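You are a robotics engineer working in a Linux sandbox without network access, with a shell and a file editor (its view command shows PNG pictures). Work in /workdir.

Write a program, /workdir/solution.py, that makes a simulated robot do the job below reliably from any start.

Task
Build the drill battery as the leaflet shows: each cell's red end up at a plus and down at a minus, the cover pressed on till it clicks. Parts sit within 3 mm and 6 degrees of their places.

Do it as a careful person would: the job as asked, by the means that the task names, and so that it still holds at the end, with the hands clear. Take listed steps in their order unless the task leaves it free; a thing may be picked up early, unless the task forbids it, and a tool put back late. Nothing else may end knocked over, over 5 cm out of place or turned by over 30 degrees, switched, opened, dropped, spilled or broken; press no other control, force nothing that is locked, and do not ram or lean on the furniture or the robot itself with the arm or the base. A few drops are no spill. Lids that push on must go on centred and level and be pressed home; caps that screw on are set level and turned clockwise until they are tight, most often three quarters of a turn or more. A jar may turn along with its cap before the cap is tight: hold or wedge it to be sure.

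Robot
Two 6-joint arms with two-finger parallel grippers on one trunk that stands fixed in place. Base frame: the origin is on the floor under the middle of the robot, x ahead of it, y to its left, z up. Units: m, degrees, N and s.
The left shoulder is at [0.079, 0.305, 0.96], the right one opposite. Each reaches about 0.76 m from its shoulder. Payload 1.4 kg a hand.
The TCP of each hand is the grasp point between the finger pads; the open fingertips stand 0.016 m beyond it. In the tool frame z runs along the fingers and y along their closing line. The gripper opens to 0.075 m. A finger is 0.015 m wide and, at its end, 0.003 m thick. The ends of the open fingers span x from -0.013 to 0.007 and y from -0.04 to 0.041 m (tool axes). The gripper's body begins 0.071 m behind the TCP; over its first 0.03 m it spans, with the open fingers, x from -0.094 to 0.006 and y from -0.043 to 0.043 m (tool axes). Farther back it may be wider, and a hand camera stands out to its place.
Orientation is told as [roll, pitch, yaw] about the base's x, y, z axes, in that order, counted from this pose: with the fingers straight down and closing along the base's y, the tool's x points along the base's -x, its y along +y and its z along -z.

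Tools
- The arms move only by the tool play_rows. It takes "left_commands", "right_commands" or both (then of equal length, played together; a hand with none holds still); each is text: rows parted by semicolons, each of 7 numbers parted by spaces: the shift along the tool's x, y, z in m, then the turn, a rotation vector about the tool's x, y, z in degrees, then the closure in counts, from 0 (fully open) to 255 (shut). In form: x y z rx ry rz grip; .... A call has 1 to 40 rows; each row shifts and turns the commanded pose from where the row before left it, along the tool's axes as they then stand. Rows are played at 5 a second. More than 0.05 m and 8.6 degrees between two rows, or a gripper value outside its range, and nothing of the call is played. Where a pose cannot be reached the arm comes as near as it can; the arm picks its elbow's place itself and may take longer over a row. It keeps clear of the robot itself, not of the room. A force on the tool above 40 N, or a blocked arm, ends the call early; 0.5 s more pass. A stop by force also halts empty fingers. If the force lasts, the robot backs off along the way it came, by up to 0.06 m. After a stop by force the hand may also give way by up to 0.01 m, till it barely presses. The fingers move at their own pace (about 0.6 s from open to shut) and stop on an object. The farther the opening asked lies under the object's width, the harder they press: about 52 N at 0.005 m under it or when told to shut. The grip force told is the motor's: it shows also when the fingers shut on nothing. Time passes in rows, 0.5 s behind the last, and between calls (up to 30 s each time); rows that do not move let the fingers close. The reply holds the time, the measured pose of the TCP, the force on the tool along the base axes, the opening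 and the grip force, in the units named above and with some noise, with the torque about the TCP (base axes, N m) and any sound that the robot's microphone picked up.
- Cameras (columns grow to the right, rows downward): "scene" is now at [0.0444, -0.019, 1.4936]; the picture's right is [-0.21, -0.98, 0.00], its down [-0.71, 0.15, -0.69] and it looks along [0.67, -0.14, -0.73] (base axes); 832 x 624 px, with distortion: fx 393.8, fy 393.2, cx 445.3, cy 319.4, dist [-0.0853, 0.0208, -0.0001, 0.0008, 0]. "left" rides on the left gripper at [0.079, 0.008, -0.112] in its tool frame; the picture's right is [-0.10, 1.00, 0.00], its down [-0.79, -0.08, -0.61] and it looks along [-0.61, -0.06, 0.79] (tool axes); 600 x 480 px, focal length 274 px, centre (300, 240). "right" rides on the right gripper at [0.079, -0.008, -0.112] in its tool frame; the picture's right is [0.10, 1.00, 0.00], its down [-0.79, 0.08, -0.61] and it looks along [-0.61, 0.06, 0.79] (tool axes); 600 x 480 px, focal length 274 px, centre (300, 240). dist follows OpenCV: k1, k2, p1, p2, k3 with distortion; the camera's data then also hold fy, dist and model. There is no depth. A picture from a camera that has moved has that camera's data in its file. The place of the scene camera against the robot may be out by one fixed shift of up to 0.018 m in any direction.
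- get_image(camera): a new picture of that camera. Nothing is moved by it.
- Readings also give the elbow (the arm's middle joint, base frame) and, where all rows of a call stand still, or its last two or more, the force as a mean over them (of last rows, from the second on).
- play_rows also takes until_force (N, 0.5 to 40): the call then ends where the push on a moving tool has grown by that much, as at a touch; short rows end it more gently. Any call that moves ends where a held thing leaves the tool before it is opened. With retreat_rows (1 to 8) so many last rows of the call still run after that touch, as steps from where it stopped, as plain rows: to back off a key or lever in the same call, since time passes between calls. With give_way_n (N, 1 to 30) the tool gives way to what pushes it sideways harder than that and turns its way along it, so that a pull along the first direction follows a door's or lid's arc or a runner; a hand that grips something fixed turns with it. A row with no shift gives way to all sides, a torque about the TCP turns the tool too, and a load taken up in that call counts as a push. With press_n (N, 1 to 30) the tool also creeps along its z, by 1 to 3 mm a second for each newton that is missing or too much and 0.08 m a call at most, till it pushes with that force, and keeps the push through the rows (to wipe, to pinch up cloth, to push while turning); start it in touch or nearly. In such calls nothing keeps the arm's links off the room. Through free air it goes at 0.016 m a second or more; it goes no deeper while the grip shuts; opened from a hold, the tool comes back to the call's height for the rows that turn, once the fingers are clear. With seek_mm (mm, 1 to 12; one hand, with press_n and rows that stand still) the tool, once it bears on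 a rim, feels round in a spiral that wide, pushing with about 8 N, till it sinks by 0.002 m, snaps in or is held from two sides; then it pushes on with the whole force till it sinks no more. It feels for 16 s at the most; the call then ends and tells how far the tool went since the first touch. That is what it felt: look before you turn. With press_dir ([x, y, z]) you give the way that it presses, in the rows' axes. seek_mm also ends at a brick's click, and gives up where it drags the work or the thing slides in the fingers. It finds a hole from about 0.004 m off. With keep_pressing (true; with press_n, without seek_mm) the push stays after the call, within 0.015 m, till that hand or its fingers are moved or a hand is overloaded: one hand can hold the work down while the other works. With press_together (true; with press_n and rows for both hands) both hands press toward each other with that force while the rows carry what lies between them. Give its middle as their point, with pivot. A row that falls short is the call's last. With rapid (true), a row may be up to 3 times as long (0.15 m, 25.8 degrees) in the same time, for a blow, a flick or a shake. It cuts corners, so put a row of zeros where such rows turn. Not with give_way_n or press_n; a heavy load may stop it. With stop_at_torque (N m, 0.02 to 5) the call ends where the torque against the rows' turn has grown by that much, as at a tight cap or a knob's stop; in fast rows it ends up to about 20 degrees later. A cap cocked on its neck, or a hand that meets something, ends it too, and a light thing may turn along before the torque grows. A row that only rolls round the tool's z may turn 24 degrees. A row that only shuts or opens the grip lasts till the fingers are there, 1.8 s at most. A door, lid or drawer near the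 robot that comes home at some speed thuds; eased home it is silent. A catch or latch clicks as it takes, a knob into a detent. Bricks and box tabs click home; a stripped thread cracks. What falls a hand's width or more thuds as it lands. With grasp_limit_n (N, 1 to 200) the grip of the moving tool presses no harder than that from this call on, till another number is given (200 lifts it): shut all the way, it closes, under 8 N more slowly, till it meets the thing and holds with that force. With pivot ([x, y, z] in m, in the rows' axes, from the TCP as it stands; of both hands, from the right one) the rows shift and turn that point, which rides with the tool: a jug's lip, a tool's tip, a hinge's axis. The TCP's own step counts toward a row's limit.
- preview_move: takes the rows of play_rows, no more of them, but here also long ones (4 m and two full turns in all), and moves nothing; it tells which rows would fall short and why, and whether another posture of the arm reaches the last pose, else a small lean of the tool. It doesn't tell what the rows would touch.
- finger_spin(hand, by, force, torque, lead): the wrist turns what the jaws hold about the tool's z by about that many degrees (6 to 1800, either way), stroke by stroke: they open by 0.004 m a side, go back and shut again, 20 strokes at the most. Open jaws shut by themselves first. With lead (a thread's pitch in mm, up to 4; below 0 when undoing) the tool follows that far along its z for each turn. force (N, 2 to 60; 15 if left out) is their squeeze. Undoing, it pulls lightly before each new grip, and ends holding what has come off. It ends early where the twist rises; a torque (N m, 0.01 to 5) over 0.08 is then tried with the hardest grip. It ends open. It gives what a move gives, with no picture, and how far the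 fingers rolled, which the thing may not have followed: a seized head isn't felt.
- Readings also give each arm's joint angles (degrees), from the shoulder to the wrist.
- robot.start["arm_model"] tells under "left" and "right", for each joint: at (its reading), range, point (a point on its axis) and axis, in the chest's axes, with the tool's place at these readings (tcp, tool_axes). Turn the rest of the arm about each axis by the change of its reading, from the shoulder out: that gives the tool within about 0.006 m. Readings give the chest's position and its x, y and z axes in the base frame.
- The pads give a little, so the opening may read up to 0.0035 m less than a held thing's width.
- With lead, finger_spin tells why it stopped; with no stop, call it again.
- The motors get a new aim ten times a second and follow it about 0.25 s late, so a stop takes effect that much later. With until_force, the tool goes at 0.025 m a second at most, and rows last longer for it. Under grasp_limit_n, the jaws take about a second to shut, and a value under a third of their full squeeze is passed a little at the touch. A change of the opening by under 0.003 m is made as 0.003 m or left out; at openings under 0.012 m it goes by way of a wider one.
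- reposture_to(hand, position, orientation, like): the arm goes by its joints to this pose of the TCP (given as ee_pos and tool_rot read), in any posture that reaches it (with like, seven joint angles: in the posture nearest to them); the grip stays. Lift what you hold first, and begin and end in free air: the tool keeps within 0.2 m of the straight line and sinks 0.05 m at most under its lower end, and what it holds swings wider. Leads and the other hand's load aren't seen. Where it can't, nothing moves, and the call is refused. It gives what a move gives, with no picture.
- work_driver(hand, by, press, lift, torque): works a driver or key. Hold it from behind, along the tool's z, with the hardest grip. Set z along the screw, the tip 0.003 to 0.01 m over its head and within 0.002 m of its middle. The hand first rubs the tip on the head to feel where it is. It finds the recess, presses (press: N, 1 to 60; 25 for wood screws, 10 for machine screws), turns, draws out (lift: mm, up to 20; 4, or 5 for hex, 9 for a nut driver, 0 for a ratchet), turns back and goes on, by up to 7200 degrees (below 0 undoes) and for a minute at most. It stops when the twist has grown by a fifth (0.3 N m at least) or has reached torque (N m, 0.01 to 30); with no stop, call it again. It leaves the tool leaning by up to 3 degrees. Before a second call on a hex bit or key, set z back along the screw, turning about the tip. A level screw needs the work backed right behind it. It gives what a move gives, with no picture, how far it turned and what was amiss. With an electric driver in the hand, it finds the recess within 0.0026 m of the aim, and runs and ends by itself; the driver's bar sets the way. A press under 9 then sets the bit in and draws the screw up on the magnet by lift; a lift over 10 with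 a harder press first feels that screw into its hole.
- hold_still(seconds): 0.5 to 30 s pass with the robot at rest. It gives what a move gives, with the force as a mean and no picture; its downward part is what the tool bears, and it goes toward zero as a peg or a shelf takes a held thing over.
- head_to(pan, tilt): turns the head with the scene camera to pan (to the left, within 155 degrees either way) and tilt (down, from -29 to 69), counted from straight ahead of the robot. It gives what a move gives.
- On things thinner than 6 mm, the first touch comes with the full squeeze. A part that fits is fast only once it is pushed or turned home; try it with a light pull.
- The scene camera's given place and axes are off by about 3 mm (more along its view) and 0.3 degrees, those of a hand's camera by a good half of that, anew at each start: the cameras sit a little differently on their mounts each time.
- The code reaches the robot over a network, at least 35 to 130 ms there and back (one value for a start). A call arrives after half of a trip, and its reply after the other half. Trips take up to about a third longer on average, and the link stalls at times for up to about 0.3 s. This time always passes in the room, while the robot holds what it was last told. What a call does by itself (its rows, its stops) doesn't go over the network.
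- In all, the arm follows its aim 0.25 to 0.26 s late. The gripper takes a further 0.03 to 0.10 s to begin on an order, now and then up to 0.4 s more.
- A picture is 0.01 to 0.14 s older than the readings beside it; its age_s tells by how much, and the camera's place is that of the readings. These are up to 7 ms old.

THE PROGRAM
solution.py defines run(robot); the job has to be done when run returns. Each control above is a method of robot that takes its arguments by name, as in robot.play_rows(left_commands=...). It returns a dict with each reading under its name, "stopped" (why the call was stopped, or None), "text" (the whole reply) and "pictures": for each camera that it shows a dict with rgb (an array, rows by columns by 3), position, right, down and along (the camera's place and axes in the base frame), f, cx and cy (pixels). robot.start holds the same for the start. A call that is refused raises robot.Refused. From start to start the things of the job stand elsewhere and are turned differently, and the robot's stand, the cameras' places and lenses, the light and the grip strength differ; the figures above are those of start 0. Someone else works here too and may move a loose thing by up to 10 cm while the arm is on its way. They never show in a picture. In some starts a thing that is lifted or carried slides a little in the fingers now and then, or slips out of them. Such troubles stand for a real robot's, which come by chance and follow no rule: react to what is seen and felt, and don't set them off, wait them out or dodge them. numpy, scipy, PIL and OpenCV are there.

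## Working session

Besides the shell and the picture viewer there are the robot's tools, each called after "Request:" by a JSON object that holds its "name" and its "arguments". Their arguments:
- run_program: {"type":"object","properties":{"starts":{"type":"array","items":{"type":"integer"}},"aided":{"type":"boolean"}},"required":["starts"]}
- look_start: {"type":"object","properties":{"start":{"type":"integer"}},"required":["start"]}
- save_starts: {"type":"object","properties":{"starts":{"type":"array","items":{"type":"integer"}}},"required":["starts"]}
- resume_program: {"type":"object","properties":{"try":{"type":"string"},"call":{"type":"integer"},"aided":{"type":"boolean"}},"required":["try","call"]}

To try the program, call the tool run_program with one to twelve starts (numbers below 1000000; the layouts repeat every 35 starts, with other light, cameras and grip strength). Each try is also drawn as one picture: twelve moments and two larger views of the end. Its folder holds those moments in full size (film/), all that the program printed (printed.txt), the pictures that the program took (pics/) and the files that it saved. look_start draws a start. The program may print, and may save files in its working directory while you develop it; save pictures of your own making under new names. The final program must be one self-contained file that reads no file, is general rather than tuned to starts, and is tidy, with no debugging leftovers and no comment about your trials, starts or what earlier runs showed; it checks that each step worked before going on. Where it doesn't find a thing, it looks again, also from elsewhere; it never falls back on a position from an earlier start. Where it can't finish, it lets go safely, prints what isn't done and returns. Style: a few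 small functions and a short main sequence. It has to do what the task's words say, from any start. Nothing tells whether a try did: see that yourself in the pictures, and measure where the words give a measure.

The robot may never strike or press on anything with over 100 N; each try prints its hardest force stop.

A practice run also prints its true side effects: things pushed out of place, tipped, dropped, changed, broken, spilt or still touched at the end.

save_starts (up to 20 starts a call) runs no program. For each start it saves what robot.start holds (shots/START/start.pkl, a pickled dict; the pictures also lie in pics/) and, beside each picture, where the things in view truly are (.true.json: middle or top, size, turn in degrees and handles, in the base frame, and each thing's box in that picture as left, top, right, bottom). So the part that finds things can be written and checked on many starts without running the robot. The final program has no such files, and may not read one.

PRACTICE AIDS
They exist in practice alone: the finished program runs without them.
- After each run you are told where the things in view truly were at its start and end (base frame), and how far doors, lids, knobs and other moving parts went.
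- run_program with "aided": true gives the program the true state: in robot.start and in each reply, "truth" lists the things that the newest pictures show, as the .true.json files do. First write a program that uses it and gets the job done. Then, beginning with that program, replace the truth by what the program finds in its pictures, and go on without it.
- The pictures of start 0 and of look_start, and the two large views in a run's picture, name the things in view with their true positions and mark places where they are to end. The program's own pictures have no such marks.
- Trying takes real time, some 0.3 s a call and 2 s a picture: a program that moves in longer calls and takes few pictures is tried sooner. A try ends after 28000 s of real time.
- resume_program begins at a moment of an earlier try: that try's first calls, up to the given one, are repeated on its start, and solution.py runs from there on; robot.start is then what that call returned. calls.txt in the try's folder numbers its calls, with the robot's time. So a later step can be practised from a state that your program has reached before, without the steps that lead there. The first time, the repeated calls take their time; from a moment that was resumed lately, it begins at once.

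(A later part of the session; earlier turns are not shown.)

```bash
cd /workdir && cat parts/e_survey.py parts/f_plan.py
```

```text
# ---------------------------------------------------------------- finding things

ATTITUDES = (CENTRE @ turn("z", 137.5 * np.arange(100))
             @ turn("y", np.degrees(np.arccos(np.linspace(0.99, -0.99, 100)))) @ inv(CENTRE))
TUMBLED = (0.02, 0.02, 0.02, 0.3, 0.3, 0.001)


class Thing:
    """Something on the bench, with the parts fitted to it.

    charted is its pose as the head saw it, for as long as it has not been touched.
    """

    def __init__(self, kind, where=None, charted=None):
        self.kind, self.pose, self.charted, self.parts = kind, where, charted, []

    def hull(self, T):
        return placed(self.kind.hull + [solid for kind, seat in self.parts for solid in placed(kind.hull, seat)], T)

    def shape(self):
        return self.kind.shape + [solid for kind, seat in self.parts for solid in placed(kind.shape, seat)]

    def middle(self):
        return (self.pose @ CENTRE)[:3, 3]

    def turn_to(self, kind):
        """A cell of one kind is one of the other kind that stands on its head."""
        if kind is not self.kind:
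            self.kind, self.pose = kind, self.pose @ FLIP


def grounded(view, T, z):
    """Slides a pose in the camera's frame along its ray to height z, and sets it level."""
    return shift(*view.on_level(view.pixels(T[:3, 3]), z)) @ turn("z", yaw_of(view.pose @ T))


def spot(view, shape, z, places, yaws, span, step):
    """Finds one thing that stands at height z, within span pixels of one of the places."""
    def search(poses, span, step):
        return match(view, shape, inv(view.pose) @ np.array(poses), span, step)

    rough = search([shift(x, y, z) @ turn("z", yaw) for x, y in places for yaw in yaws], span, step)
    closer = [grounded(view, fit.pose, z) @ turn("z", yaw) for fit in rough[:5] for yaw in (-6, -3, 0, 3, 6)]
    if np.ptp(yaws) > 180:
        closer += [T @ turn("z", 180) for T in closer]
    best = search(closer, 3 * step, step // 2)[0]
    return Fit(grounded(view, best.pose, z), best.score)


def colour_balance(view):
    """How red and how green each pixel is, against the picture's usual colour."""
    logs = cv2.GaussianBlur(np.log(view.rgb + 20), (0, 0), 0.8)
    red, green, blue = np.moveaxis(logs - np.median(logs[view.free > 0], axis=0), 2, 0)
    return red - np.maximum(green, blue), green - np.maximum(red, blue)


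def green_blots(view, least_area):
    _, _, stats, middles = cv2.connectedComponentsWithStats(np.uint8(colour_balance(view)[1] > 0.16) * view.free)
    return middles[1:][stats[1:, cv2.CC_STAT_AREA] > least_area]


def spot_cells(view, mat):
    """Takes each green blot near the mat for a standing cell, and tells by its top which way up it is."""
    redness, cells = cv2.dilate(colour_balance(view)[0], np.ones((5, 5))), []
    for uv in green_blots(view, 20):
        x, y, _ = view.on_level(uv, BENCH + 0.026)
        if abs(x - mat.pose[0, 3]) > 0.35 or abs(y - mat.pose[1, 3]) > 0.55:
            continue
        top = view.pixels(carry(inv(view.pose), [(x, y, BENCH + 0.046)]))[0]
        kind, z = PLUS_CELL if lookup(redness, top) > 0.12 else MINUS_CELL, BENCH + 0.002
        fit = match(view, kind.shape + [SOCKET], [inv(view.pose) @ shift(x, y, z)], 4, 1)[0]
        where = shift(*grounded(view, fit.pose, z)[:3, 3])
        cells.append(Thing(kind, where, where))
    return cells


def chart(view, parts):
    """Finds the given parts in the head's picture; returns those found, the leaflet, the mat and the loose cells."""
    places = product(np.arange(0.45, 0.8, 0.06), (-0.14, 0, 0.14))
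    leaflet = Thing(LEAFLET, spot(view, LEAFLET.shape, BENCH, places, [0], 60, 4).pose)
    view = view.without(leaflet.pose @ turn("y", -60), [list(product((0.025, 0.31), (-0.2, 0.2), [0]))])
    x, y, _ = leaflet.pose[:3, 3]
    places, found = [(x - 0.17, y + side) for side in (-0.3, 0, 0.3)], []
    for part in parts:
        fit = spot(view, part.shape(), BENCH + 0.003 * (part.kind is CASE), places, range(0, 360, 15), 100, 2)
        note("chart", part.kind.name, round(fit.score, 2), mm(fit.pose))  #DBG
        if fit.score > 0.6:
            part.pose = part.charted = fit.pose
            found.append(part)
        if part.kind is CASE and part.pose is not None:
            view = view.without(part.pose, [corners([solid]) for solid in part.hull(np.eye(4))])
    mat = Thing(MAT, spot(view, MAT.shape, BENCH, [(x - 0.125, y)], [0], 50, 2).pose)
    x, y, _ = mat.pose[:3, 3]
    blocks = [Thing(BLOCK, spot(view, BLOCK.shape, BENCH, [(x, y + side)], (-15, 0, 15), 40, 2).pose) for side in (-0.26, 0.26)]
    return found + [leaflet, mat] + blocks + spot_cells(view, mat)


def fit_part(view, shape, prior, rough, sway):
    """The best fit from the prior pose or from the rough one; the part may have tilted by about sway radians."""
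    offset = (rough - prior)[:3, 3]
    starts = [prior, rough, shift(*offset) @ prior] if norm(offset) > 0.002 else [rough]
    return ranked(refine(view, shape, T, prior, (0.02, 0.02, 0.02, sway, sway, 0.1)) for T in starts)[0]


def track_part(view, part):
    """Fits a larger part that was seen a moment ago; most of it may be hidden."""
    shape, prior = part.shape(), inv(view.pose) @ part.pose
    return fit_part(view, shape, prior, match(view, shape, [prior], 15, 3)[0].pose, 0.002)


def find_part(view, part, span):
    """Fits a larger part within span pixels of its last pose, or else farther off."""
    base = level(part.pose, part.pose[2, 3])
    shape, prior = part.shape(), inv(view.pose) @ base
    rough = match(view, shape, prior @ turn("z", np.arange(-6, 7, 3)), span, 3)[0]
    if rough.score < 0.62:
        places = [base[:2, 3] + offset for offset in product((-0.025, 0, 0.025), repeat=2)]
        wide = spot(view, shape, base[2, 3], places, yaw_of(base) + np.arange(-20, 21, 10), 50, 6)
        wide = match(view, shape, [inv(view.pose) @ wide.pose], 8, 3)[0]
        note("wide", rough.score, wide.score, mm(inv(prior) @ wide.pose))  #DBG
        if wide.score > rough.score + 0.05:
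            rough, prior = wide, wide.pose
    note("rough %.2f" % rough.score)  #DBG
    fit = fit_part(view, shape, prior, rough.pose, 0.1)
    return Fit(fit.pose, fit.score * (rough.score > 0.45))


def fit_cell(view, shape, prior, span, slack, others):
    starts = [prior, match(view, shape, [prior], span, 2)[0].pose]
    return ranked(refine(view, shape, T, prior, slack, others, 0.001) for T in starts)[0]


def find_cell(view, cell, span, others):
    """Fits a cell as it was thought to stand or lie; or any other way, if that explains the picture much better."""
    shape, prior = cell.kind.shape, inv(view.pose) @ cell.pose
    if upright(cell.pose):
        expected = fit_cell(view, shape + [SOCKET], prior, span, (0.02, 0.02, 0.02, 0.005, 0.005, 0.001), others)
    else:
        expected = fit_cell(view, shape, prior, span, TUMBLED, others)
    if expected.score > 0.55:
        return expected
    free = Fit(prior, 0.0)
    for reach in (span + 16, 12):
        starts = [T for T, _ in match(view, shape, free.pose @ ATTITUDES, reach, 2)[:5]]
        free = ranked([free] + [refine(view, shape, T, T, TUMBLED, others, 0.001, (6, 6, 4, 3, 2, 2)) for T in starts])[0]
    note("free %.2f against %.2f, lean %.0f" % (free.score, expected.score, lean_of(view.pose @ free.pose)))  #DBG
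    if free.score < max(expected.score + 0.1, 0.45):
        return expected
    return Fit(free.pose @ turn("z", -yaw_of(inv(prior) @ free.pose)), free.score)


def find_held_cell(view, cell, prior, give, others):
    """Fits a cell between the fingers. Its distance shows faintly, and may change by give.

    Unless the others hide its foot, it is also tried swung about the pads.
    """
    shape, pads, foot = cell.kind.shape, shift(z=0.038), carry(prior, corners([rod(0, 0, (0, 1), 16)]))
    expected = fit_cell(view, shape, prior, 20, (give, 0.01, 0.01, 0.01, 0.01, 0.001), others)
    if (cast(others, unit(foot))[0] < norm(foot, axis=1)).any():
        return expected
    swings = prior @ pads @ turn("y", np.array([-20, -6, 6, 20])) @ inv(pads)
    swung = ranked(fit_cell(view, shape, T, 8, (0.002, 0.002, 0.01, 0.01, 0.1, 0.001), others) for T in swings)[0]
    if swung.score > max(expected.score + 0.08, 0.35): note("swung %.2f against %.2f" % (swung.score, expected.score))  #DBG
    return swung if swung.score > max(expected.score + 0.08, 0.35) else expected


def plumbed(T):
    """A cell's pose, set plumb about its upper end if it nearly is so."""
    if T[2, 2] < 0:
        return plumbed(T @ FLIP) @ FLIP
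    top = T @ shift(z=0.038)
    return level(top, top[2, 3] - 0.038) if upright(T) else T
# ---------------------------------------------------------------- planning grips and ways

Grip = namedtuple("Grip", "grasps costs width opening")
Plan = namedtuple("Plan", "cost arm grip grasp start goal")
NO_PLAN = Plan(np.inf, None, None, None, None, None)

TILTS = np.r_[-45:55:5, 55:66:2.5]
SPINS = np.arange(0, 360, 15)
LIFT = 0.06
ABOVE = (0, LIFT)
TIPS = shift(z=-0.008)


def grip_at(x, z, heading, width, opening):
    """Tool poses in a part's frame, from above at every tilt, with the fingers' ends on a point of the part."""
    grasps = shift(x / 1000, 0, z / 1000) @ turn("z", heading) @ turn("y", -TILTS) @ DOWN @ TIPS
    return Grip(grasps, ((TILTS - 10) / 35) ** 2 + 0.7 * (width < 0.01), width, opening)


GRIPS = {
    CASE.name: [grip_at(0, 19, heading, 0.060, 0.075) for heading in (0, 180)]
    + [grip_at(x, 45, heading, width, 0.032) for x, width in ((-68, 0.008), (68, 0.005)) for heading in SPINS[::2]],
    BOARD.name: [grip_at(-25, 36, heading, 0.021, 0.044) for heading in (90, 270)],
    COVER.name: [grip_at(-25, 52, heading, 0.032, 0.054) for heading in (90, 270)],
}
STANDING_CELL_GRIPS = [grip_at(0, 38, 0, 0.022, 0.046)]
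FALLEN_CELL_GRIPS = STANDING_CELL_GRIPS + [
    Grip(CENTRE @ turn("y", np.arange(0, 360, 10)) @ TIPS, np.ones(36), 0.022, 0.046),
    Grip(CENTRE @ turn("x", np.array([90, -90])) @ TIPS, np.ones(2), CELL_LENGTH, 0.064)]
CRAMPED_CELL_GRIPS = [
    Grip(shift(0, aside, z) @ turn("y", np.arange(0, 360, 15)) @ shift(z=-0.011), np.full(24, cost), 0.022, 0.031)
    for aside, cost in ((0, 6), (-0.006, 8), (0.006, 8)) for z in np.linspace(0.006, 0.037, 5)]


def hand_balls(width):
    """Centres (tool frame) and radii of balls that stand for the hand."""
    fingers_ = [a + share * (b - a) for f in fingers(width) for a, b in f[[(0, 4), (1, 5), (2, 9), (3, 10)], :]
                for share in (0, 0.12, 0.3, 0.6, 1)]
    body = list(product((-0.094, -0.042, 0.01), (-0.046 - width / 2, -0.03, 0.03, 0.046 + width / 2), [-0.071]))
    bulk = [(0.079, 0, -0.112), (0.04, 0, -0.125), (-0.044, 0, -0.13), (-0.044, 0, -0.19)]
    return np.vstack([fingers_, body, bulk]), np.r_[np.zeros(len(fingers_) + len(body)), 0.018, 0.02, 0.05, 0.05]


def clearance(tools, width, solids, load=()):
    """The least gap between the hand (with the load's points) and the solids or the bench, for each tool pose.

    Low down, where a cell block may stand, the gap to the bench counts for less; fingertips may just brush it.
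    """
    centres, radii = hand_balls(width)
    points = carry(tools, np.vstack([centres, *load]))
    radii = np.pad(radii, (0, points.shape[-2] - len(radii)))
    gaps = points[..., 2] - radii - BENCH
    gaps = np.maximum(gaps - BLOCK_HEIGHT, 0.25 * gaps + 0.0015 * (radii == 0))
    for solid in solids:
        near = distance(tools[..., :3, 3], solid) < 0.2
        gaps[near] = np.minimum(gaps[near], distance(points[near], solid) - radii)
    return gaps.min(-1)


def strain(arm, tools, slack):
    """How near tool poses bring the joints to their limits; infinite beyond them."""
    q = arm.joints(tools)
    room = np.minimum(q - LOWEST, HIGHEST - q) + slack
    twisted = 0.4 * ((q[..., 4] - 90) / 90) ** 2 + 0.2 * (q[..., 5] / 110) ** 2
    stretched = ((55 - q[..., 2]).clip(0) / 22) ** 2
    shunned = sum(0.7 * np.exp(-(norm(q - posture, axis=-1) / 25) ** 2) for posture in arm.shunned)
    return np.where(room.min(-1) > 0, np.exp(-room / 8).sum(-1) + twisted + stretched + shunned, np.inf)


def backed(tools, away, up):
    """Tool poses raised by up, and moved level by away in the sense in which the hand's camera looks."""
    ahead = unit(tools[..., :3, :3] @ [-0.079, 0, 0.112] * [1, 1, 0])
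    return shift(away * ahead[..., 0], away * ahead[..., 1], up) @ tools


def stance_cost(arm, tools, lookout, width, solids, slack=0):
    """The cost of coming down to each tool pose from the lookout; slack forgives so many degrees and millimetres."""
    cost = np.maximum(strain(arm, tools, slack), strain(arm, backed(tools, *lookout), slack))
    able = np.isfinite(cost)
    if solids and able.any():
        gap = np.min([clearance(backed(tools[able], *at), width, solids) for at in ((0, 0), (0, 0.02), lookout)], 0)
        gap += slack / 1000
        cost[able] += np.where(gap > 0.001, 3 * np.exp(-gap / 0.005), np.inf)
    return cost


def spun(kind, poses):
    """The poses, and for a cell also each of them turned about its own axis."""
    return (np.reshape(poses, (-1, 1, 4, 4)) @ turn("z", SPINS if kind in CELLS else np.zeros(1))).reshape(-1, 4, 4)


def plan_transfers(arms, kind, start, goals, lookout, solids):
    """For each goal, the cheapest arm and grip that take a part there from start."""
    starts, ends = spun(kind, start), spun(kind, goals)
    grips = GRIPS.get(kind.name, STANDING_CELL_GRIPS if upright(start) and upright(goals[0]) else FALLEN_CELL_GRIPS)
    plans = [NO_PLAN] * len(goals)
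    for grip, arm in product(grips + CRAMPED_CELL_GRIPS * (kind in CELLS), arms):
        if grip.costs.min() > costs(plans).min():
            continue
        taking = stance_cost(arm, starts[:, None] @ grip.grasps, ABOVE, grip.opening, solids) + grip.costs
        able = np.isfinite(taking.min(0))
        if not able.any():
            continue
        taking, grasps = taking[:, able], grip.grasps[able]
        total = stance_cost(arm, ends[:, None] @ grasps, lookout, grip.width + 0.01, solids) + taking.min(0)
        for n, table in enumerate(np.split(total, len(goals))):
            spin, k = np.unravel_index(table.argmin(), table.shape)
            if table[spin, k] < plans[n].cost:
                first, last = starts[taking[:, k].argmin()], ends[n * len(starts) + spin]
                plans[n] = Plan(table[spin, k], arm, grip, grasps[k], first, last)
    return plans


def costs(plans):
    return np.array([plan.cost for plan in plans])


def seating_costs(arms, kind, goals, lookout, solids):
    """For each goal, the cost of bringing a larger part there in the grip that suits best."""
    return np.min([stance_cost(arm, goals[:, None] @ grip.grasps, lookout, grip.width + 0.01, solids) + grip.costs
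                   for arm, grip in product(arms, GRIPS[kind.name])], (0, 2))


def plan_relay(arms, thing, goal, lookout, stands, solids):
    """The first leg of a part's best way to the goal.

    That way is straight, or stands the part on one of the stands first; a fallen cell may be laid there before that.
    """
    def legs(start, goals, lookout=ABOVE):
        return plan_transfers(arms, thing.kind, start, goals, lookout, solids)

    plans = legs(thing.pose, [goal], lookout) if upright(thing.pose) else [NO_PLAN]
    if plans[0].cost < 3.3 or not len(stands):
        return plans[0]
    onward = costs([legs(stand, [goal], lookout)[0] for stand in stands])
    plans += legs(thing.pose, stands)
    rest = np.r_[0.5 * plans[0].cost, onward]
    if thing.kind in CELLS and not upright(thing.pose):
        stand = stands[onward.argmin()]
        beds = np.vstack(stands[::len(stands) // 5 + 1, None] @ turn("z", SPINS[::2]) @ LYING)
        plans += legs(thing.pose, beds)
        rest = np.r_[rest, onward.min() + 0.5 * costs(legs(stand, beds))]
    return plans[np.argmin(0.5 * costs(plans) + rest)]
```

```bash
cd /workdir && cat parts/g_job.py
```

```text
# ---------------------------------------------------------------- the job

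# How a part goes in: from where the case is looked at (away from the camera, above the seat), the edges to be passed
# (height above the seat, play), how much each of the six ways to miss counts, and how much nearer than it is it seems.
Fitting = namedtuple("Fitting", "lookouts edges weights nearer")
CELL_FITTING = Fitting([(0, 0.07)], [(0.043, 2.0), (0.0258, 0.8)], (1000, 1000, 250, 25, 25, 2), 0.0016)
FITTINGS = {
    BOARD.name: Fitting([(0.02, 0.05)], [(0.009, 0.8)], (1000, 1000, 250, 20, 40, 68), 0),
    COVER.name: Fitting([(0.035, 0.095), (0, 0.085)], [(0.0394, 0.9), (0.0264, 1.5), (0.008, 0.8)],
                        (800, 800, 250, 30, 40, 55), 0),
}
HOVER, PASSED, SINK = 0.005, 0.004, 0.01
GRASP_WEIGHTS = np.diag([500, 700, 500, 25, 25, 25])
HEAD_POSES = [(0, 56), (-15, 52), (15, 52), (0, 64)]
OVER_CASE = box((-85, 85), (-38, 38), (0, 100))

BOARD_SEAT, COVER_SEAT = shift(z=FLOOR + CELL_LENGTH), shift(z=LEDGE)
STEPS = [(PLUS_CELL if plus else MINUS_CELL, shift(x / 1000, y / 1000, FLOOR)) for x, y, plus in ROWS[0] + ROWS[1]]
STEPS += [(BOARD, BOARD_SEAT), (COVER, COVER_SEAT)]


def way_in(kind, seat):
    """The lowest pose to which the hand takes a part, and the lookout from which it comes down to it."""
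    ((away, above), *_), edges, *_ = FITTINGS.get(kind.name, CELL_FITTING)
    lowest = edges[-1][0] - SINK
    return seat @ shift(z=lowest), (away, above - lowest)


class Job:
    def __init__(self, robot):
        self.robot = robot
        self.arms = [Arm(robot, side) for side in ("left", "right")]
        self.case, self.board, self.cover = Thing(CASE), Thing(BOARD), Thing(COVER)
        self.things, self.head_poses = [], cycle(HEAD_POSES)

    def solids(self, *left_out):
        return [PLATFORM] + [solid for thing in self.things if thing not in left_out for solid in thing.hull(thing.pose)]

    def loose(self, *kinds):
        return [thing for thing in self.things if thing.kind in kinds]

    def busy(self):
        return [arm for arm in self.arms if arm.load]

    def missing(self, things):
        """The kinds of the parts that are neither among the things, nor in a hand, nor fitted."""
        kinds = [thing.kind for thing in things + [arm.load for arm in self.busy()]]
        kinds += [kind for kind, _ in self.case.parts]
        cells = list(CELLS) * (10 - sum(kind in CELLS for kind in kinds))
        return cells + [kind for kind in (CASE, BOARD, COVER) if kind not in kinds]

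    # ------------------------------------------------------------ moving

    def route(self, arm, goal):
        """A swing to joint angles that arches as high as it takes to clear everything, and the least gap on it."""
        count = int(np.abs((goal - arm.q) * [1.5, 1.5, 1.5, 1, 1, 1]).max() / 5) + 3
        share, routes = (1 - np.cos(np.linspace(0, np.pi, count + 1)[1:, None])) / 2, []
        for arch in (0, 3, 6, 10, 15, 22, 30):
            path = arm.q + share * (goal - arm.q) - arch * np.sin(np.pi * share) ** 0.6 * [0, 1, 0, -0.7, 0, 0]
            path = path.clip(LOWEST - 2, HIGHEST + 2)
            gaps = clearance(arm.tool(np.vstack([arm.q, path])), arm.width, self.solids(), arm.cargo())
            routes.append((path, gaps[1:].min()))
            if gaps.min() > min(0.02, gaps[0] - 0.002, gaps[-1] - 0.002):
                break
        note("travel", arm.side, "arch", arch, "gap %.3f" % max(r[1] for r in routes), goal.round())  #DBG
        return max(routes, key=lambda route: route[1])

    def park(self, arms):
        for arm in arms:
            if not arm.parked():
                arm.follow(self.route(arm, PARKED)[0])

    def go(self, arm, goal):
        """Swings an arm to a pose, with the other one out of its way."""
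        self.park([other for other in self.arms if other is not arm])
        if arm.parked():
            arm.anchor()
        path, gap = self.route(arm, arm.joints(goal))
        if gap < -0.002 or norm((arm.tool(path[-1]) - goal)[:3, 3]) > 0.02:
            raise Setback("the %s arm has no clear way" % arm.side)
        arm.follow(path)

    # ------------------------------------------------------------ looking

    def survey(self):
        """Charts the bench with the head, from one side after another till no part is missing."""
        self.park(self.arms)
        taken = [kind for kind, _ in self.case.parts] + [arm.load.kind for arm in self.busy()]
        parts, charts = [part for part in (self.case, self.board, self.cover) if part.kind not in taken], []
        for pan, tilt in islice(self.head_poses, len(HEAD_POSES)):
            self.robot.head_to(pan=pan, tilt=tilt)
            view = View(self.robot.get_image(camera="scene")["pictures"]["scene"])
            for arm in self.arms:
                view = view.without(arm.tool(), arm.cargo())
            charts.append(chart(view, parts))
            note("survey", len(self.missing(charts[-1])), [(t.kind.name[-6:], (t.pose[:2, 3] * 1000).round().tolist()) for t in charts[-1]])  #DBG
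            if not self.missing(charts[-1]):
                break
        self.things = min(charts, key=lambda things: len(self.missing(things)))
        if self.case.pose is None:
            raise Setback("the case is not found")
        if self.case in parts and self.case not in self.things:
            self.things.append(self.case)

    def sight(self, arm, view, thing, span=24):
        """Finds a thing that is not held in the hand's picture, renews its pose, and learns from it.

        It is looked for within span pixels; with no span, a larger part is taken to be where it just was.
        """
        round_, prior = thing.kind in CELLS, inv(view.pose) @ thing.pose
        clear = view.without(arm.tool(), fingers(arm.width) + [PALM] + arm.cargo())
        if round_:
            fit = find_cell(clear, thing, span, placed(self.case.shape(), inv(view.pose) @ self.case.pose))
        else:
            fit = find_part(clear, thing, span) if span else track_part(clear, thing)
        keep("sight", thing, arm, np.packbits(clear.free), fit, fit, prior)  #DBG
        note("sight", thing.kind.name[-6:], "%.2f" % fit.score, mm(inv(prior) @ fit.pose))  #DBG
        if fit.score < (0.3 if span else 0.2):
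            raise Setback("the %s is not where it was" % thing.kind.name)
        if apart(view.pose @ fit.pose, thing.pose) > 0.035:
            thing.charted = None
        elif upright(thing.pose) and thing.pose[2, 3] < BENCH + 0.015 and (upright(inv(prior) @ fit.pose) or not round_):
            known, across = (thing.pose, 1) if thing.charted is None else (thing.charted, 0.005)
            spread = [across, across] + ([0.004, 0.05, 0.05, 9] if round_ else [0.001, 0.015, 0.015, 8 * across])
            height = BENCH + (0.003 if thing is self.case else 0.002 * round_)
            arm.sightings.append((arm.q, fit.pose, level(known, height), spread))
            arm.calibrate()
            view.pose = arm.tool() @ arm.eye()
        thing.pose = plumbed(view.pose @ fit.pose) if round_ else view.pose @ fit.pose

    def in_hand(self, arm, view, give=0.0004):
        """Finds the held thing in the hand's picture; returns its pose in the camera's frame."""
        thing, prior = arm.load, inv(arm.eye()) @ arm.held
        others = [] if thing is self.case else placed(self.case.shape(), inv(view.pose) @ self.case.pose)
        if thing.kind in CELLS:
            fit = find_held_cell(view, thing, prior, give, others)
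        else:
            view = view.without(arm.tool(), fingers(arm.width) + [PALM])
            rough = match(view, thing.shape(), [prior], 20, 3)[0]
            fit = refine(view, thing.shape(), rough.pose, prior, (0.02, 0.02, 0.02, 0.1, 0.1, 0.1), others)
        keep("held", thing, arm, np.packbits(view.free), fit, fit, prior)  #DBG
        note("held", thing.kind.name[-6:], "%.2f" % fit.score, mm(inv(prior) @ fit.pose))  #DBG
        if fit.score < 0.15:
            raise Setback("the %s is not seen in the hand" % thing.kind.name)
        arm.held = arm.eye() @ fit.pose
        return fit.pose

    def take_aim(self, arm, span=0):
        """Finds the held part and the case in one picture."""
        view = arm.look()
        found = self.in_hand(arm, view)
        if arm.load.kind in CELLS:
            arm.centrings.append(found @ [0, 0, 0.038, 1])
        self.sight(arm, view, self.case, span)
        arm.held = arm.eye() @ found

    def look_over(self, thing, arms):
        """Takes a picture of a thing from above, with the arm that gets there best; returns both, if there is one."""
        attitudes = turn("z", SPINS)[:, None] @ turn("y", -TILTS) @ DOWN
        tools = shift(*thing.pose[:2, 3], BENCH + 0.03) @ attitudes @ shift(z=-0.105)
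        cost = np.array([stance_cost(arm, tools, (0, 0.02), WIDEST, self.solids()) + (TILTS / 35) ** 2 for arm in arms])
        if not np.isfinite(cost).any():
            return []
        n, spin, tilt = np.unravel_index(cost.argmin(), cost.shape)
        arms[n].set_opening(arms[n].width if arms[n].load else WIDEST)
        self.go(arms[n], tools[spin, tilt])
        return [(arms[n], arms[n].look())]

    def get_bearings(self):
        """Looks at the case and at one more part with each hand, to learn how far the arms' readings are off."""
        for arm in self.arms:
            parts = sorted(self.loose(BOARD, COVER), key=lambda part: apart(part.pose, arm.tool(PARKED)))
            for thing in parts[:1] + [self.case]:
                for _, view in self.look_over(thing, [arm]):
                    self.sight(arm, view, thing, span=60)
            note("errors", arm.side, arm.errors * np.repeat([1, 1000], 6))  #DBG

    def inspect(self, arm, view, kind, seat):
        """Enters a part as fitted if the picture shows it in its seat, rather than absent, too high or upside down."""
        before = self.case.shape()
        self.case.parts.append((kind, seat))
        with suppress(Setback):
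            self.sight(arm, view, self.case, 18)
        clear, case = view.without(arm.tool(), fingers(arm.width) + [PALM]), inv(view.pose) @ self.case.pose
        points = carry(seat, corners([rod(0, 0, (30, 43), 22)] if kind in CELLS else kind.hull))
        shapes = [before + placed(kind.shape, seat @ T) for T in (shift(), shift(z=0.012), FLIP)] + [before]
        scores = [likeness(clear, shape, case, points) for shape in shapes]
        note("inspect", kind.name[-6:], np.round(scores, 2))  #DBG
        seated = scores[0] > max(*scores[1:], 0.5)
        if not seated:
            self.case.parts.pop()
        return seated

    def admit(self, arm, view, guess):
        """Enters a guessed thing as loose, if the picture shows it and it is not yet known."""
        with suppress(Setback):
            self.sight(arm, view, guess, span=30)
            known = [thing.pose for thing in self.loose(*CELLS)] + [self.case.pose @ T for _, T in self.case.parts]
            gaps = [norm((T @ CENTRE)[:3, 3] - guess.middle()) for T in known]
            note("admit", guess.kind.name, mm(guess.pose), min(gaps, default=1))  #DBG
            if guess.kind in self.missing(self.things) and min(gaps, default=1) > 0.018:
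                self.things.append(guess)

    def search(self, kind, seat):
        """Looks with a hand for a part that the head has missed: at its seat, and on and round the larger parts."""
        for part in [self.case] + self.loose(COVER, BOARD) * (kind in CELLS):
            if self.busy() or kind not in self.missing(self.things):
                return
            for arm, view in self.look_over(part, self.arms):
                with suppress(Setback):
                    self.sight(arm, view, part, span=40)
                if part is self.case and kind is not COVER and self.inspect(arm, view, kind, seat):
                    return
                if kind not in CELLS:
                    guess = self.board if kind is BOARD else self.cover
                    guess.pose = self.case.pose @ seat
                    return self.admit(arm, view, guess)
                bare = view.without(self.case.pose, [carry(T, corners(PLUS_CELL.hull)) for _, T in self.case.parts])
                places = [shift(*view.on_level(uv, BENCH + 0.04)) @ inv(CENTRE) for uv in green_blots(bare, 60)]
                for place in sorted(places, key=lambda place: apart(place, part.pose)):
                    if apart(place, part.pose) < 0.14:
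                        self.admit(arm, view, Thing(kind, place))

    # ------------------------------------------------------------ handling

    def approach(self, thing, plan):
        """Brings the open hand down towards a thing, looking twice; tells whether it lies as the plan assumed."""
        arm = plan.arm
        note("== take", thing.kind.name, arm.side, "cost %.1f" % plan.cost, plan.grip.width, "tilt %.0f" % (180 - lean_of(plan.grasp)), mm(plan.start), mm(plan.goal))  #DBG
        if thing.kind in CELLS:
            thing.pose = plan.start
        arm.set_opening(plan.grip.opening)
        self.go(arm, shift(z=LIFT) @ thing.pose @ plan.grasp)
        self.sight(arm, arm.look(), thing, span=40)
        if lean_of(inv(plan.start) @ thing.pose) < 12:
            arm.glide(shift(z=0.028) @ thing.pose @ plan.grasp)
            with suppress(Setback):
                self.sight(arm, arm.look(), thing)
        return lean_of(inv(plan.start) @ thing.pose) < 12

    def take(self, thing, plan):
        """Grips a thing that the hand has approached, and lifts it."""
        arm, goal = plan.arm, thing.pose @ plan.grasp
        arm.glide(goal, 0.008)
        note("reach", mm(inv(goal) @ arm.tool()))  #DBG
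        short = (arm.tool() - goal)[2, 3]
        if short > 0.009:
            raise Setback("the fingers do not get down to the %s" % thing.kind.name)
        if short < 0.005:
            arm.settle(goal, np.eye(4), GRASP_WEIGHTS, 1.5)
        held = inv(arm.tool()) @ thing.pose
        note("grasp", mm(inv(plan.grasp) @ inv(held)))  #DBG
        arm.grip(0)
        note("width", arm.width)  #DBG
        thing.charted = None
        if abs(arm.width - plan.grip.width) > 0.004:
            arm.grip(plan.grip.opening)
            raise Setback("the fingers missed the %s" % thing.kind.name)
        arm.load, arm.held = thing, held
        self.things.remove(thing)
        arm.rise(LIFT)
        self.in_hand(arm, arm.look(), give=0.01)

    def best_goal(self, arm, goals, lookout):
        """The goal, however a cell is spun, that the arm reaches best with its load; or None."""
        goals = spun(arm.load.kind, goals)
        cost = stance_cost(arm, goals @ inv(arm.held), lookout, arm.width + 0.01, self.solids(), slack=2)
        return goals[cost.argmin()] if np.isfinite(cost).any() else None

    def release(self, arm):
        arm.load.pose, arm.load = arm.tool() @ arm.held, None
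        arm.grip(arm.width + 0.011)
        arm.rise(0.04)

    def set_down(self, arm, goal):
        self.go(arm, shift(z=LIFT) @ goal @ inv(arm.held))
        self.in_hand(arm, arm.look())
        arm.glide(shift(z=0.012) @ goal @ inv(arm.held))
        arm.settle(shift(z=0.012) @ goal, arm.held, 0.7 * GRASP_WEIGHTS, 1.5)
        arm.glide(shift(z=-0.007) @ goal @ inv(arm.held), 0.004, free=False)
        note("set down", mm(inv(goal) @ arm.tool() @ arm.held))  #DBG
        self.things.append(arm.load)
        self.release(arm)

    def line_up(self, arm, crossing, weights, play):
        """Brings the held part to where a dip will carry it through the crossing, a pose in the case's frame."""
        arc, up = arm.arc()[0], np.eye(6)[2]
        hover = crossing @ untwist(HOVER * arc)
        weights = np.diag(weights) @ (np.eye(6) - np.outer(arc - up, up))
        if abs((self.case.pose @ hover - arm.tool() @ arm.held)[2, 3]) > 0.004:
            arm.glide(self.case.pose @ hover @ inv(arm.held), 0.008, free=False)
        for look in range(3):
            self.take_aim(arm)
            note("aim", mm(inv(self.case.pose @ hover) @ arm.tool() @ arm.held))  #DBG
            if not arm.settle(self.case.pose @ hover, arm.held, weights, play * (1 + 0.3 * look)):
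                break
        if norm(weights @ twist(inv(self.case.pose @ hover) @ arm.tool() @ arm.held)) > play + 2.5:
            raise Setback("the %s cannot be lined up" % arm.load.kind.name)

    def lower(self, arm, seat):
        """Lowers the held part past one edge after another; where it catches, feels for the way in."""
        def place(away, above):
            return seat @ backed(inv(arm.held), away, above) @ arm.held

        def over(edge):
            return (inv(self.case.pose @ seat) @ arm.tool() @ arm.held)[2, 3] - edge

        lookouts, edges, weights, nearer = FITTINGS.get(arm.load.kind.name, CELL_FITTING)
        for lookout, span in zip(lookouts, (24, 0)):
            self.go(arm, self.case.pose @ place(*lookout) @ inv(arm.held))
            self.take_aim(arm, span)
        for edge, play in edges:
            if over(edge) > -PASSED:
                self.line_up(arm, place(-nearer, edge), weights, play)
                keep("hover", edge, arm, seat, self.case.pose, -nearer, 0)  #DBG
                arm.dip(over(edge) + 0.002)
                arm.rise(-SINK - over(edge), 0.004)
                note("edge", edge, "OK" if over(edge) < -PASSED else "BLOCKED", mm(inv(self.case.pose @ seat) @ arm.tool() @ arm.held), arm.reply[arm.side + "_contact_force"])  #DBG
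            if over(edge) > -PASSED and not (arm.feel() and over(edge) < -PASSED):
                note("felt STUCK", mm(inv(self.case.pose @ seat) @ arm.tool() @ arm.held))  #DBG
                raise Setback("the %s does not go in" % arm.load.kind.name)

    def press_home(self, arm):
        """Bears down on the middle of the held cover, harder each time, till it clicks."""
        for force in (16, 24, 31, 36):
            with suppress(Setback):
                arm.push(carry(arm.held, [(0, 0, 0.02)])[0], force)
            note("push", force, mm(inv(self.case.pose @ COVER_SEAT) @ arm.tool() @ arm.held), arm.reply[arm.side + "_contact_force"], arm.reply[arm.side + "_wrist_torque"])  #DBG
            if "snap" in arm.heard or "click" in arm.heard:
                return
        raise Setback("the cover does not click")

    def stands(self, thing):
        """Poses in which a part would stand firmly and clear of the others: on the mat, a long one also before it."""
        mat, solids = self.loose(MAT)[0].pose, self.solids(thing)
        if thing.kind in CELLS:
            spots, room = mat @ poses_at(np.arange(-2, 3) * 0.028, np.arange(-4, 5) * 0.027, [0]), 0.024
        elif thing is self.case:
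            spots, room = mat @ poses_at((-0.04, -0.018, 0.005), np.arange(-2, 3) * 0.03, SPINS), 0.003
            spots = spots[self.on_mat(spots)]
        else:
            spots, room = mat @ poses_at((-0.13, -0.08, 0), np.arange(-3, 4) * 0.06, SPINS[::2]), 0.015
        points = carry(spots, lattice(thing.kind.hull[0]))
        return spots[np.min([distance(points, solid) for solid in solids], (0, 2)) > room] @ shift(z=0.003)

    def on_mat(self, poses):
        feet = carry(inv(self.loose(MAT)[0].pose) @ poses, list(product((-0.055, 0.055), (-0.015, 0.015), [0])))
        return (np.abs(feet[..., :2]) < (0.075, 0.13)).all((-1, -2))

    def put_aside(self, arm):
        """Stands a held part where the arm gets to best, or else puts it where it was taken from."""
        goal = self.best_goal(arm, self.stands(arm.load), ABOVE)
        self.set_down(arm, arm.load.pose if goal is None else goal)

    def choose(self, kind, goal, lookout):
        """The part to fetch next, and the first leg of its way.

        A cell that has fallen on the case comes first, then one that stands the right way up, then one that lies.
        """
        def rank(thing):
            outside = distance(carry(inv(self.case.pose), [thing.middle()])[0], OVER_CASE) > 0
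            return outside, round(lean_of(thing.pose) / 90)

        def cost(thing):
            return plan_transfers(self.arms, kind, thing.pose, [goal], lookout, self.solids(thing))[0].cost

        for cell in self.loose(*CELLS) * (kind in CELLS):
            cell.turn_to(kind)
            cell.pose = shift(z=max(0, BENCH + 0.011 - cell.middle()[2])) @ cell.pose
        if not self.loose(kind):
            raise Setback("no %s is found" % kind.name)
        first = min(map(rank, self.loose(kind)))
        thing = min([thing for thing in self.loose(kind) if rank(thing) == first], key=cost)
        return thing, plan_relay(self.arms, thing, goal, lookout, self.stands(thing), self.solids(thing))

    def fetch(self, kind, seat):
        """Picks up a part of the kind in a grip that takes it to the seat, by way of the mat if need be."""
        for _ in range(8):
            goal, lookout = way_in(kind, self.case.pose @ seat)
            thing, plan = self.choose(kind, goal, lookout)
            if not plan.arm:
                for arm, view in self.look_over(thing, self.arms):
                    self.sight(arm, view, thing, span=60)
            elif self.approach(thing, plan):
                self.take(thing, plan)
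                if norm((plan.goal - goal)[:3, 3]) < 0.001:
                    return plan.arm
                self.set_down(plan.arm, plan.goal)
        raise Setback("the %s cannot be fetched" % kind.name)

    # ------------------------------------------------------------ the steps

    def place_case(self):
        """Stands the case on the mat where the hands can best fit all the parts."""
        case = self.case
        for arm in self.busy():
            self.put_aside(arm)
        spots = np.vstack([[case.pose], self.stands(case)])
        moves = plan_transfers(self.arms, CASE, case.pose, spots, ABOVE, self.solids(case))
        cost = np.r_[1.5 * (not self.on_mat(case.pose)), 1 + 0.5 * costs(moves[1:])]
        for part in self.loose(BOARD, COVER):
            goals, lookout = way_in(part.kind, spots @ (BOARD_SEAT if part is self.board else COVER_SEAT))
            solids = self.solids(part, case, *self.loose(*CELLS))
            straight = costs(plan_transfers(self.arms, part.kind, part.pose, goals, lookout, solids))
            relayed = 2.5 + 1.5 * seating_costs(self.arms, part.kind, goals, lookout, solids)
            cost += np.minimum(straight, relayed).clip(0, 20)
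        places, index = np.unique(spots[:, :3, 3] + [0, 0, 0.02], axis=0, return_inverse=True)
        for cell in self.loose(*CELLS):
            plans = plan_transfers(self.arms, cell.kind, cell.pose, shift(*places.T), ABOVE, [])
            cost += 0.3 * costs(plans).clip(0, 5)[index.ravel()]
        if cost.argmin():
            plan = moves[cost.argmin()]
            if not self.approach(case, plan):
                raise Setback("the case does not stand level")
            self.take(case, plan)
            self.set_down(plan.arm, plan.goal)
            self.survey()

    def fit(self, step):
        """Fetches the part for one of the steps and seats it in the case."""
        kind, seat = STEPS[step]
        self.search(kind, seat)
        if len(self.case.parts) > step:
            return
        arm = self.busy()[0] if self.busy() else self.fetch(kind, seat)
        goal = self.best_goal(arm, *way_in(kind, self.case.pose @ seat))
        if goal is None:
            raise Setback("the %s cannot be brought to its place in this grip" % kind.name)
        seat = seat @ turn("z", yaw_of(inv(self.case.pose @ seat) @ goal))
        arm.heard, self.case.charted = "", None
        self.lower(arm, seat)
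        if kind is COVER:
            self.press_home(arm)
        self.release(arm)
        if not self.inspect(arm, arm.look(), kind, seat):
            raise Setback("the %s does not sit in its place" % kind.name)

    def recover(self, regrip):
        """Backs the hands off and charts the bench anew; with regrip, also puts down what they hold."""
        for arm in self.arms:
            if arm.load and arm.width < 0.002:
                arm.load.pose, arm.load = arm.tool() @ arm.held, None
            if not arm.parked():
                arm.shunned.append(arm.q)
                with suppress(self.robot.Refused):
                    arm.anchor()
                arm.rise(max(0, BENCH + 0.13 - arm.tool()[2, 3]))
        self.survey()
        for arm in self.busy() * regrip:
            self.put_aside(arm)

    def attempt(self, step, *arguments):
        """Carries out a step, and after a setback recovers and tries it again."""
        for count in range(10):
            try:
                if count:
                    self.recover(regrip=count % 2 == 0)
                return step(*arguments)
            except (Setback, self.robot.Refused) as setback:
                note("SETBACK", setback)  #DBG
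                trouble = setback
        raise Setback(trouble)

    def give_up(self, trouble):
        """Puts down what the hands hold, takes them away and tells what is left to do."""
        with suppress(Setback, self.robot.Refused):
            self.recover(regrip=True)
            self.park(self.arms)
        left = Counter(kind.name for kind, _ in STEPS[len(self.case.parts):])
        print("Stopped because %s. Still to be fitted: %s." % (trouble, dict(left) or "nothing"))


def run(robot):
    job = Job(robot)
    try:
        job.attempt(job.survey)
        job.attempt(job.get_bearings)
        job.attempt(job.place_case)
        for step in range(len(STEPS)):
            job.attempt(job.fit, step)
        job.attempt(job.park, job.arms)
    except Setback as trouble:
        job.give_up(trouble)
```

```bash
cd /workdir && cat dev.py ed.py sm.sh x_drop2.py t57.py t54.py; cat parts/z_debug.py; ls runs | tail -20
```

```text
import pickle,sys,glob,os,json,time
for _f in sorted(glob.glob('/workdir/parts/[a-y]_*.py')): exec(compile(open(_f).read(),_f,'exec'))
np.set_printoptions(precision=4,suppress=True,linewidth=170)
def draw(view,items,crop=None,k=3,gam=0.6,flip=True,gap=0.002):
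    im=cv2.resize((255*(view.rgb/255)**gam).astype(np.uint8)[:,:,::-1],None,fx=k,fy=k,interpolation=cv2.INTER_CUBIC)
    m=cv2.resize(view.free,None,fx=k,fy=k,interpolation=0)==0
    im[m]=im[m]*[1,.7,.7]
    U=[]
    for shape,T,*o in items:
        e=visible_edges(view,shape,T,o[0] if o else (),gap);uv=view.pixels(carry(T,e.points));U.append(uv)
        for p in uv: cv2.circle(im,tuple(np.rint(((p+.5)*k-.5)*4).astype(int)),3 if k>1 else 1,(0,255,255),-1,cv2.LINE_AA,2)
    if crop:
        U=np.vstack(U) if U else [];c=((U.min(0)+U.max(0))/2*k).astype(int) if len(U) else np.array([300*k,240*k],int);w,h=int(crop[0]*k),int(crop[1]*k)
        x=np.clip(c[0]-w//2,0,im.shape[1]-w);y=np.clip(c[1]-h//2,0,im.shape[0]-h);im=im[y:y+h,x:x+w]
    return im[::-1,::-1].copy() if flip else im
def label(im,t): cv2.putText(im,str(t),(4,16),0,0.5,(0,255,255),1,cv2.LINE_AA);return im
def sheet(ims,cols,out='/workdir/v/a.png'):
    ims=list(ims)
    while len(ims)%cols: ims.append(np.zeros_like(ims[0]))
    cv2.imwrite(out,np.vstack([np.hstack(ims[i:i+cols]) for i in range(0,len(ims),cols)]))
def truepose(t): return shift(t['centre'][0],t['centre'][1],t['foot_top_z'][0])@turn('z',t['yaw'] if t['name']!='battery cell' else 0)
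def readpose(r,side): return pose(r[side+'_ee_pos'],Rotation.from_euler('xyz',r[side+'_tool_rot'],degrees=True))@DOWN
def mm(T): t=twist(T);return np.r_[t[:3]*1000,np.degrees(t[3:])].round(1)
def load(d):
    L=pickle.load(open(d+'/log.pkl','rb'))
    for l in L:
        if l[0]=='pic': l[2]['rgb']=cv2.imdecode(l[2]['rgb'],1)
    return L
def surveys(): return sorted(glob.glob('/workdir/runs/008_*')+glob.glob('/workdir/runs/009_*'),key=lambda d:int(d.split('start')[1]))
class FakeRobot:
    def __init__(s,k=0): s.start=pickle.load(open(f'/workdir/shots/{k}/start.pkl','rb'))
KINDS={k.name:k for k in (BLOCK,CASE,BOARD,COVER,MAT,LEAFLET,PLUS_CELL,MINUS_CELL)}
def tilt_of(p): return round(float(np.degrees(np.arccos(-p.grasp[2,2]))*np.sign(-p.grasp[2,0] or 1)*-1))
def note(*a): pass
def keep(*a): pass
def trace(*a): pass
def fits(L,tags=('sight','held')):
    out=[];pic=None
    for l in L:
        if l[0]=='pic': pic=l
        if l[0] in tags:
            out.append(dict(tag=l[0],thing=l[1],arm=l[2],free=l[3],fit=Fit(*l[4]),rough=Fit(*l[5]),prior=l[6],call=l[-1],pic=pic[2],truth=pic[3]))
    return out
def view_of(f):
    v=View(f['pic']);v.free=np.unpackbits(f['free']).reshape(v.free.shape);return v
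def thing_of(f):
    t=Thing(KINDS[f['thing']['kind']],f['thing']['pose']);t.parts=[(KINDS[k],s) for k,s in f['thing']['parts']];return t
def sub(f,a,b):
    f='/workdir/parts/'+f;s=open(f).read();assert s.count(a)==1,(f,s.count(a),a);open(f,'w').write(s.replace(a,b))
def between(f,a,b,new):
    f='/workdir/parts/'+f;s=open(f).read();i=s.index(a);j=s.index(b,i);open(f,'w').write(s[:i]+new+s[j:])
#!/bin/bash
# summary of runs
for d in "$@"; do echo "== $d: $(tail -1 $d/calls.txt) blocked $(grep -c BLOCKED $d/notes.txt) ok $(grep -c ' OK ' $d/notes.txt) inspects $(grep -c inspect $d/notes.txt)"; grep -E "SETBACK|admit|DROP|BLOCKED|STUCK" $d/notes.txt | cut -c1-150 | head -${N:-12}; cat $d/printed.txt | tail -5; done
_RNG=np.random.default_rng();_ST={'n':0,'armed':False}
_send=Arm.send;_lower=Job.lower
def _lower2(self,arm,seat):
    _ST['armed']=arm.load.kind in CELLS and _ST['n']<3 and _RNG.random()<0.4
    try: return _lower(self,arm,seat)
    finally: _ST['armed']=False
def _dropping(self,steps,aim,**o):
    if _ST['armed'] and self.load is not None and not o and len(steps)>=6:
        _ST['armed']=False;_ST['n']+=1
        k=len(steps)-int(_RNG.integers(3,7))
        wide=int(255*(1-(self.width+0.012)/0.075))
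        rows=[" ".join("%.6f"%v for v in s)+" %d"%(wide if i>=k else 255) for i,s in enumerate(steps[:k+2])]
        self.robot.play_rows(**{self.side+"_commands":";".join(rows)})
        r=self.robot.play_rows(**{self.side+"_commands":"0 0 0 0 0 0 255;0 0 0 0 0 0 255"});self.read(r)
        note("DROP",self.load.kind.name,k,len(steps),mm(self.tool()@self.held),self.width)
        return "dropped it"
    return _send(self,steps,aim,**o)
Arm.send=_dropping;Job.lower=_lower2
from t18 import *
L=load('runs/025_start49');F=fits(L)
f=[x for x in F if x['call']==418][-1];job=J(FakeRobot())
arm=job.arms[1];arm.errors=f['arm']['errors'];arm.mount=f['arm']['mount']
T=arm.tool(f['arm']['q'])@arm.eye()@f['fit'].pose;print(mm(T@CENTRE),T[:3,2])
pic=[l for l in L if l[0]=='pic' and l[1]=='scene' and l[-1]==390][0]
job.case.parts=STEPS[:9];job.things=chart(View(pic[2]),[job.case,job.board,job.cover])
job.things=[t for t in job.things if t.kind not in CELLS];print([(t.kind.name,mm(t.pose)) for t in job.things])
c=Thing(PLUS_CELL,T);g=FALLEN_CELL_GRIPS[2];S=job.solids()
tools=spun(PLUS_CELL,T)[:,None]@g.grasps
for s in range(24):
  for k in range(2):
    t=tools[s,k]
    if t[2,2]<-0.5: print(s,k,t[:3,2].round(2),[round(float(strain(a,t,0)),1) for a in job.arms],[round(1000*float(clearance(t[None],g.opening,[so])[0])) for so in [PLATFORM]+job.loose(LEAFLET)[0].hull(job.loose(LEAFLET)[0].pose)],round(1000*float(clearance(t[None],g.opening,S)[0])),[float(stance_cost(a,t[None],ABOVE,g.opening,S)[0].round(1)) for a in job.arms])
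job.things.append(c)
try: job.fit(9)
except Setback as e: print(e)
from t18 import *
rng=np.random.default_rng(int(sys.argv[1]));res=Counter()
def stray(kind,n):
    # case frame pose of a stray cell with n cells fitted
    free=[p for p in (ROWS[0]+ROWS[1])[n:]];isfree=lambda x,y:any(abs(p.x-x)<1 and abs(p.y-y)<1 for p in free)
    for _ in range(100):
        p=free[rng.integers(len(free))];h=rng.choice([0,90,180,270]);dx,dy=np.cos(np.radians(h)),np.sin(np.radians(h))
        nx,ny=p.x+25*dx,p.y+24.8*dy;inside=abs(nx)<60 and abs(ny)<20
        if kind!='in' and inside and not isfree(nx,ny): continue
        if kind=='lean': T=shift(p.x/1e3+.011*dx,p.y/1e3+.011*dy,0.040)@turn('z',h)@turn('y',56)
        if kind=='lie':
            if not inside: continue
            T=shift(p.x/1e3+.012*dx,p.y/1e3+.012*dy,0.040)@turn('z',h)@turn('y',rng.choice([66,90]))
        if kind=='in': T=shift(p.x/1e3,p.y/1e3,FLOOR)@CENTRE
        if kind=='beside': T=shift(rng.uniform(-.06,.06),rng.choice([-1,1])*0.042,0.011)@turn('y',90)
        return T@(turn('x',180) if rng.random()<.5 else np.eye(4))@inv(CENTRE)
for s in list(W)[int(sys.argv[1])::4]:
    job=world(s);job.place_case();print()
    base=list(job.things)
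    for kind in ('lean','lean','lie','in','beside'):
        n=int(rng.integers(1,10 if kind!='lie' else 9));T=stray(kind,n)
        c=Thing(PLUS_CELL,job.case.pose@T)
        job.things=[t for t in base if t.kind not in CELLS]+[c];job.case.parts=STEPS[:n];t=time.time()
        print(s,kind,n,mm(T@CENTRE)[:3],end=': ')
        try: job.fit(n);res[kind,1]+=1
        except Setback as e: print('FAIL',e,end='');res[kind,0]+=1
        for a in job.arms: a.load=None
        print(' %.0fs'%(time.time()-t))
print(sorted(res.items()))
import pickle as _pickle
_LOG=[];_TXT=[]
np.set_printoptions(precision=2,suppress=True,linewidth=200)
def mm(T):
    t=twist(T);return np.r_[t[:3]*1000,np.degrees(t[3:])].round(1)
_ROBOT=[None,0,0.]
def note(*a):
    with open('notes.txt','a') as f: print('[%d %.0f]'%(_ROBOT[1],_ROBOT[2]),*a,file=f)
def trace(kind,arm,*a):
    r=arm.reply
    if kind=='play':
        _LOG.append((kind,arm.side,arm.q.copy(),a[0].copy(),r[arm.side+'_contact_force'],r[arm.side+'_wrist_torque'],r.get(arm.side+'_mean force'),_ROBOT[1]))
        extra=[l for l in r['text'].split('\n') if not l.startswith(("clock","left_","right_","chest","head ","left joints","right joints"))]
        if extra or r['stopped']: note('TEXT',r['stopped'],extra)
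    else: _LOG.append((kind,arm.side,arm.bias.copy(),*a,_ROBOT[1]))
def _plain(x):
    if isinstance(x,Kind): return x.name
    if isinstance(x,Thing): return dict(kind=x.kind.name,pose=x.pose,parts=_plain(x.parts))
    if isinstance(x,Arm): return dict(side=x.side,q=x.q.copy(),aim=x.aim.copy(),errors=x.errors.copy(),mount=x.mount,width=x.width,bias=x.bias.copy())
    if isinstance(x,(tuple,list)): return [_plain(y) for y in x]
    return x.copy() if isinstance(x,np.ndarray) else x
def keep(*a): _LOG.append((*_plain(a),_ROBOT[1]))
class _Spy:
    def __init__(s,r): s.r=r;s.start=r.start;s.Refused=r.Refused;s.truth=r.start.get('truth')
    def __getattr__(s,n):
        def call(**k):
            _ROBOT[1]+=1
            r=getattr(s.r,n)(**k);_ROBOT[2]=r.get('clock',_ROBOT[2])
            if n=='get_image':
                s.truth=r.get('truth');p=dict(r['pictures'][k['camera']])
                _LOG.append(('pic',k['camera'],p,s.truth,_ROBOT[1]))
            return r
        return call
_run=run
def run(robot):
    _ROBOT[0]=_Spy(robot)
    try: _run(_ROBOT[0])
    finally:
        for k,l in enumerate(_LOG):
            if l[0]=='pic': l[2]['rgb']=cv2.imencode('.png',np.ascontiguousarray(l[2]['rgb']))[1]
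        _pickle.dump(_LOG,open('log.pkl','wb'))
021_start3
022_start11
023_start1
023_start11
023_start13
023_start18
023_start19
023_start6
024_start35
024_start37
024_start39
024_start42
024_start43
024_start47
025_start40
025_start44
025_start49
025_start50
025_start51
025_start53
```

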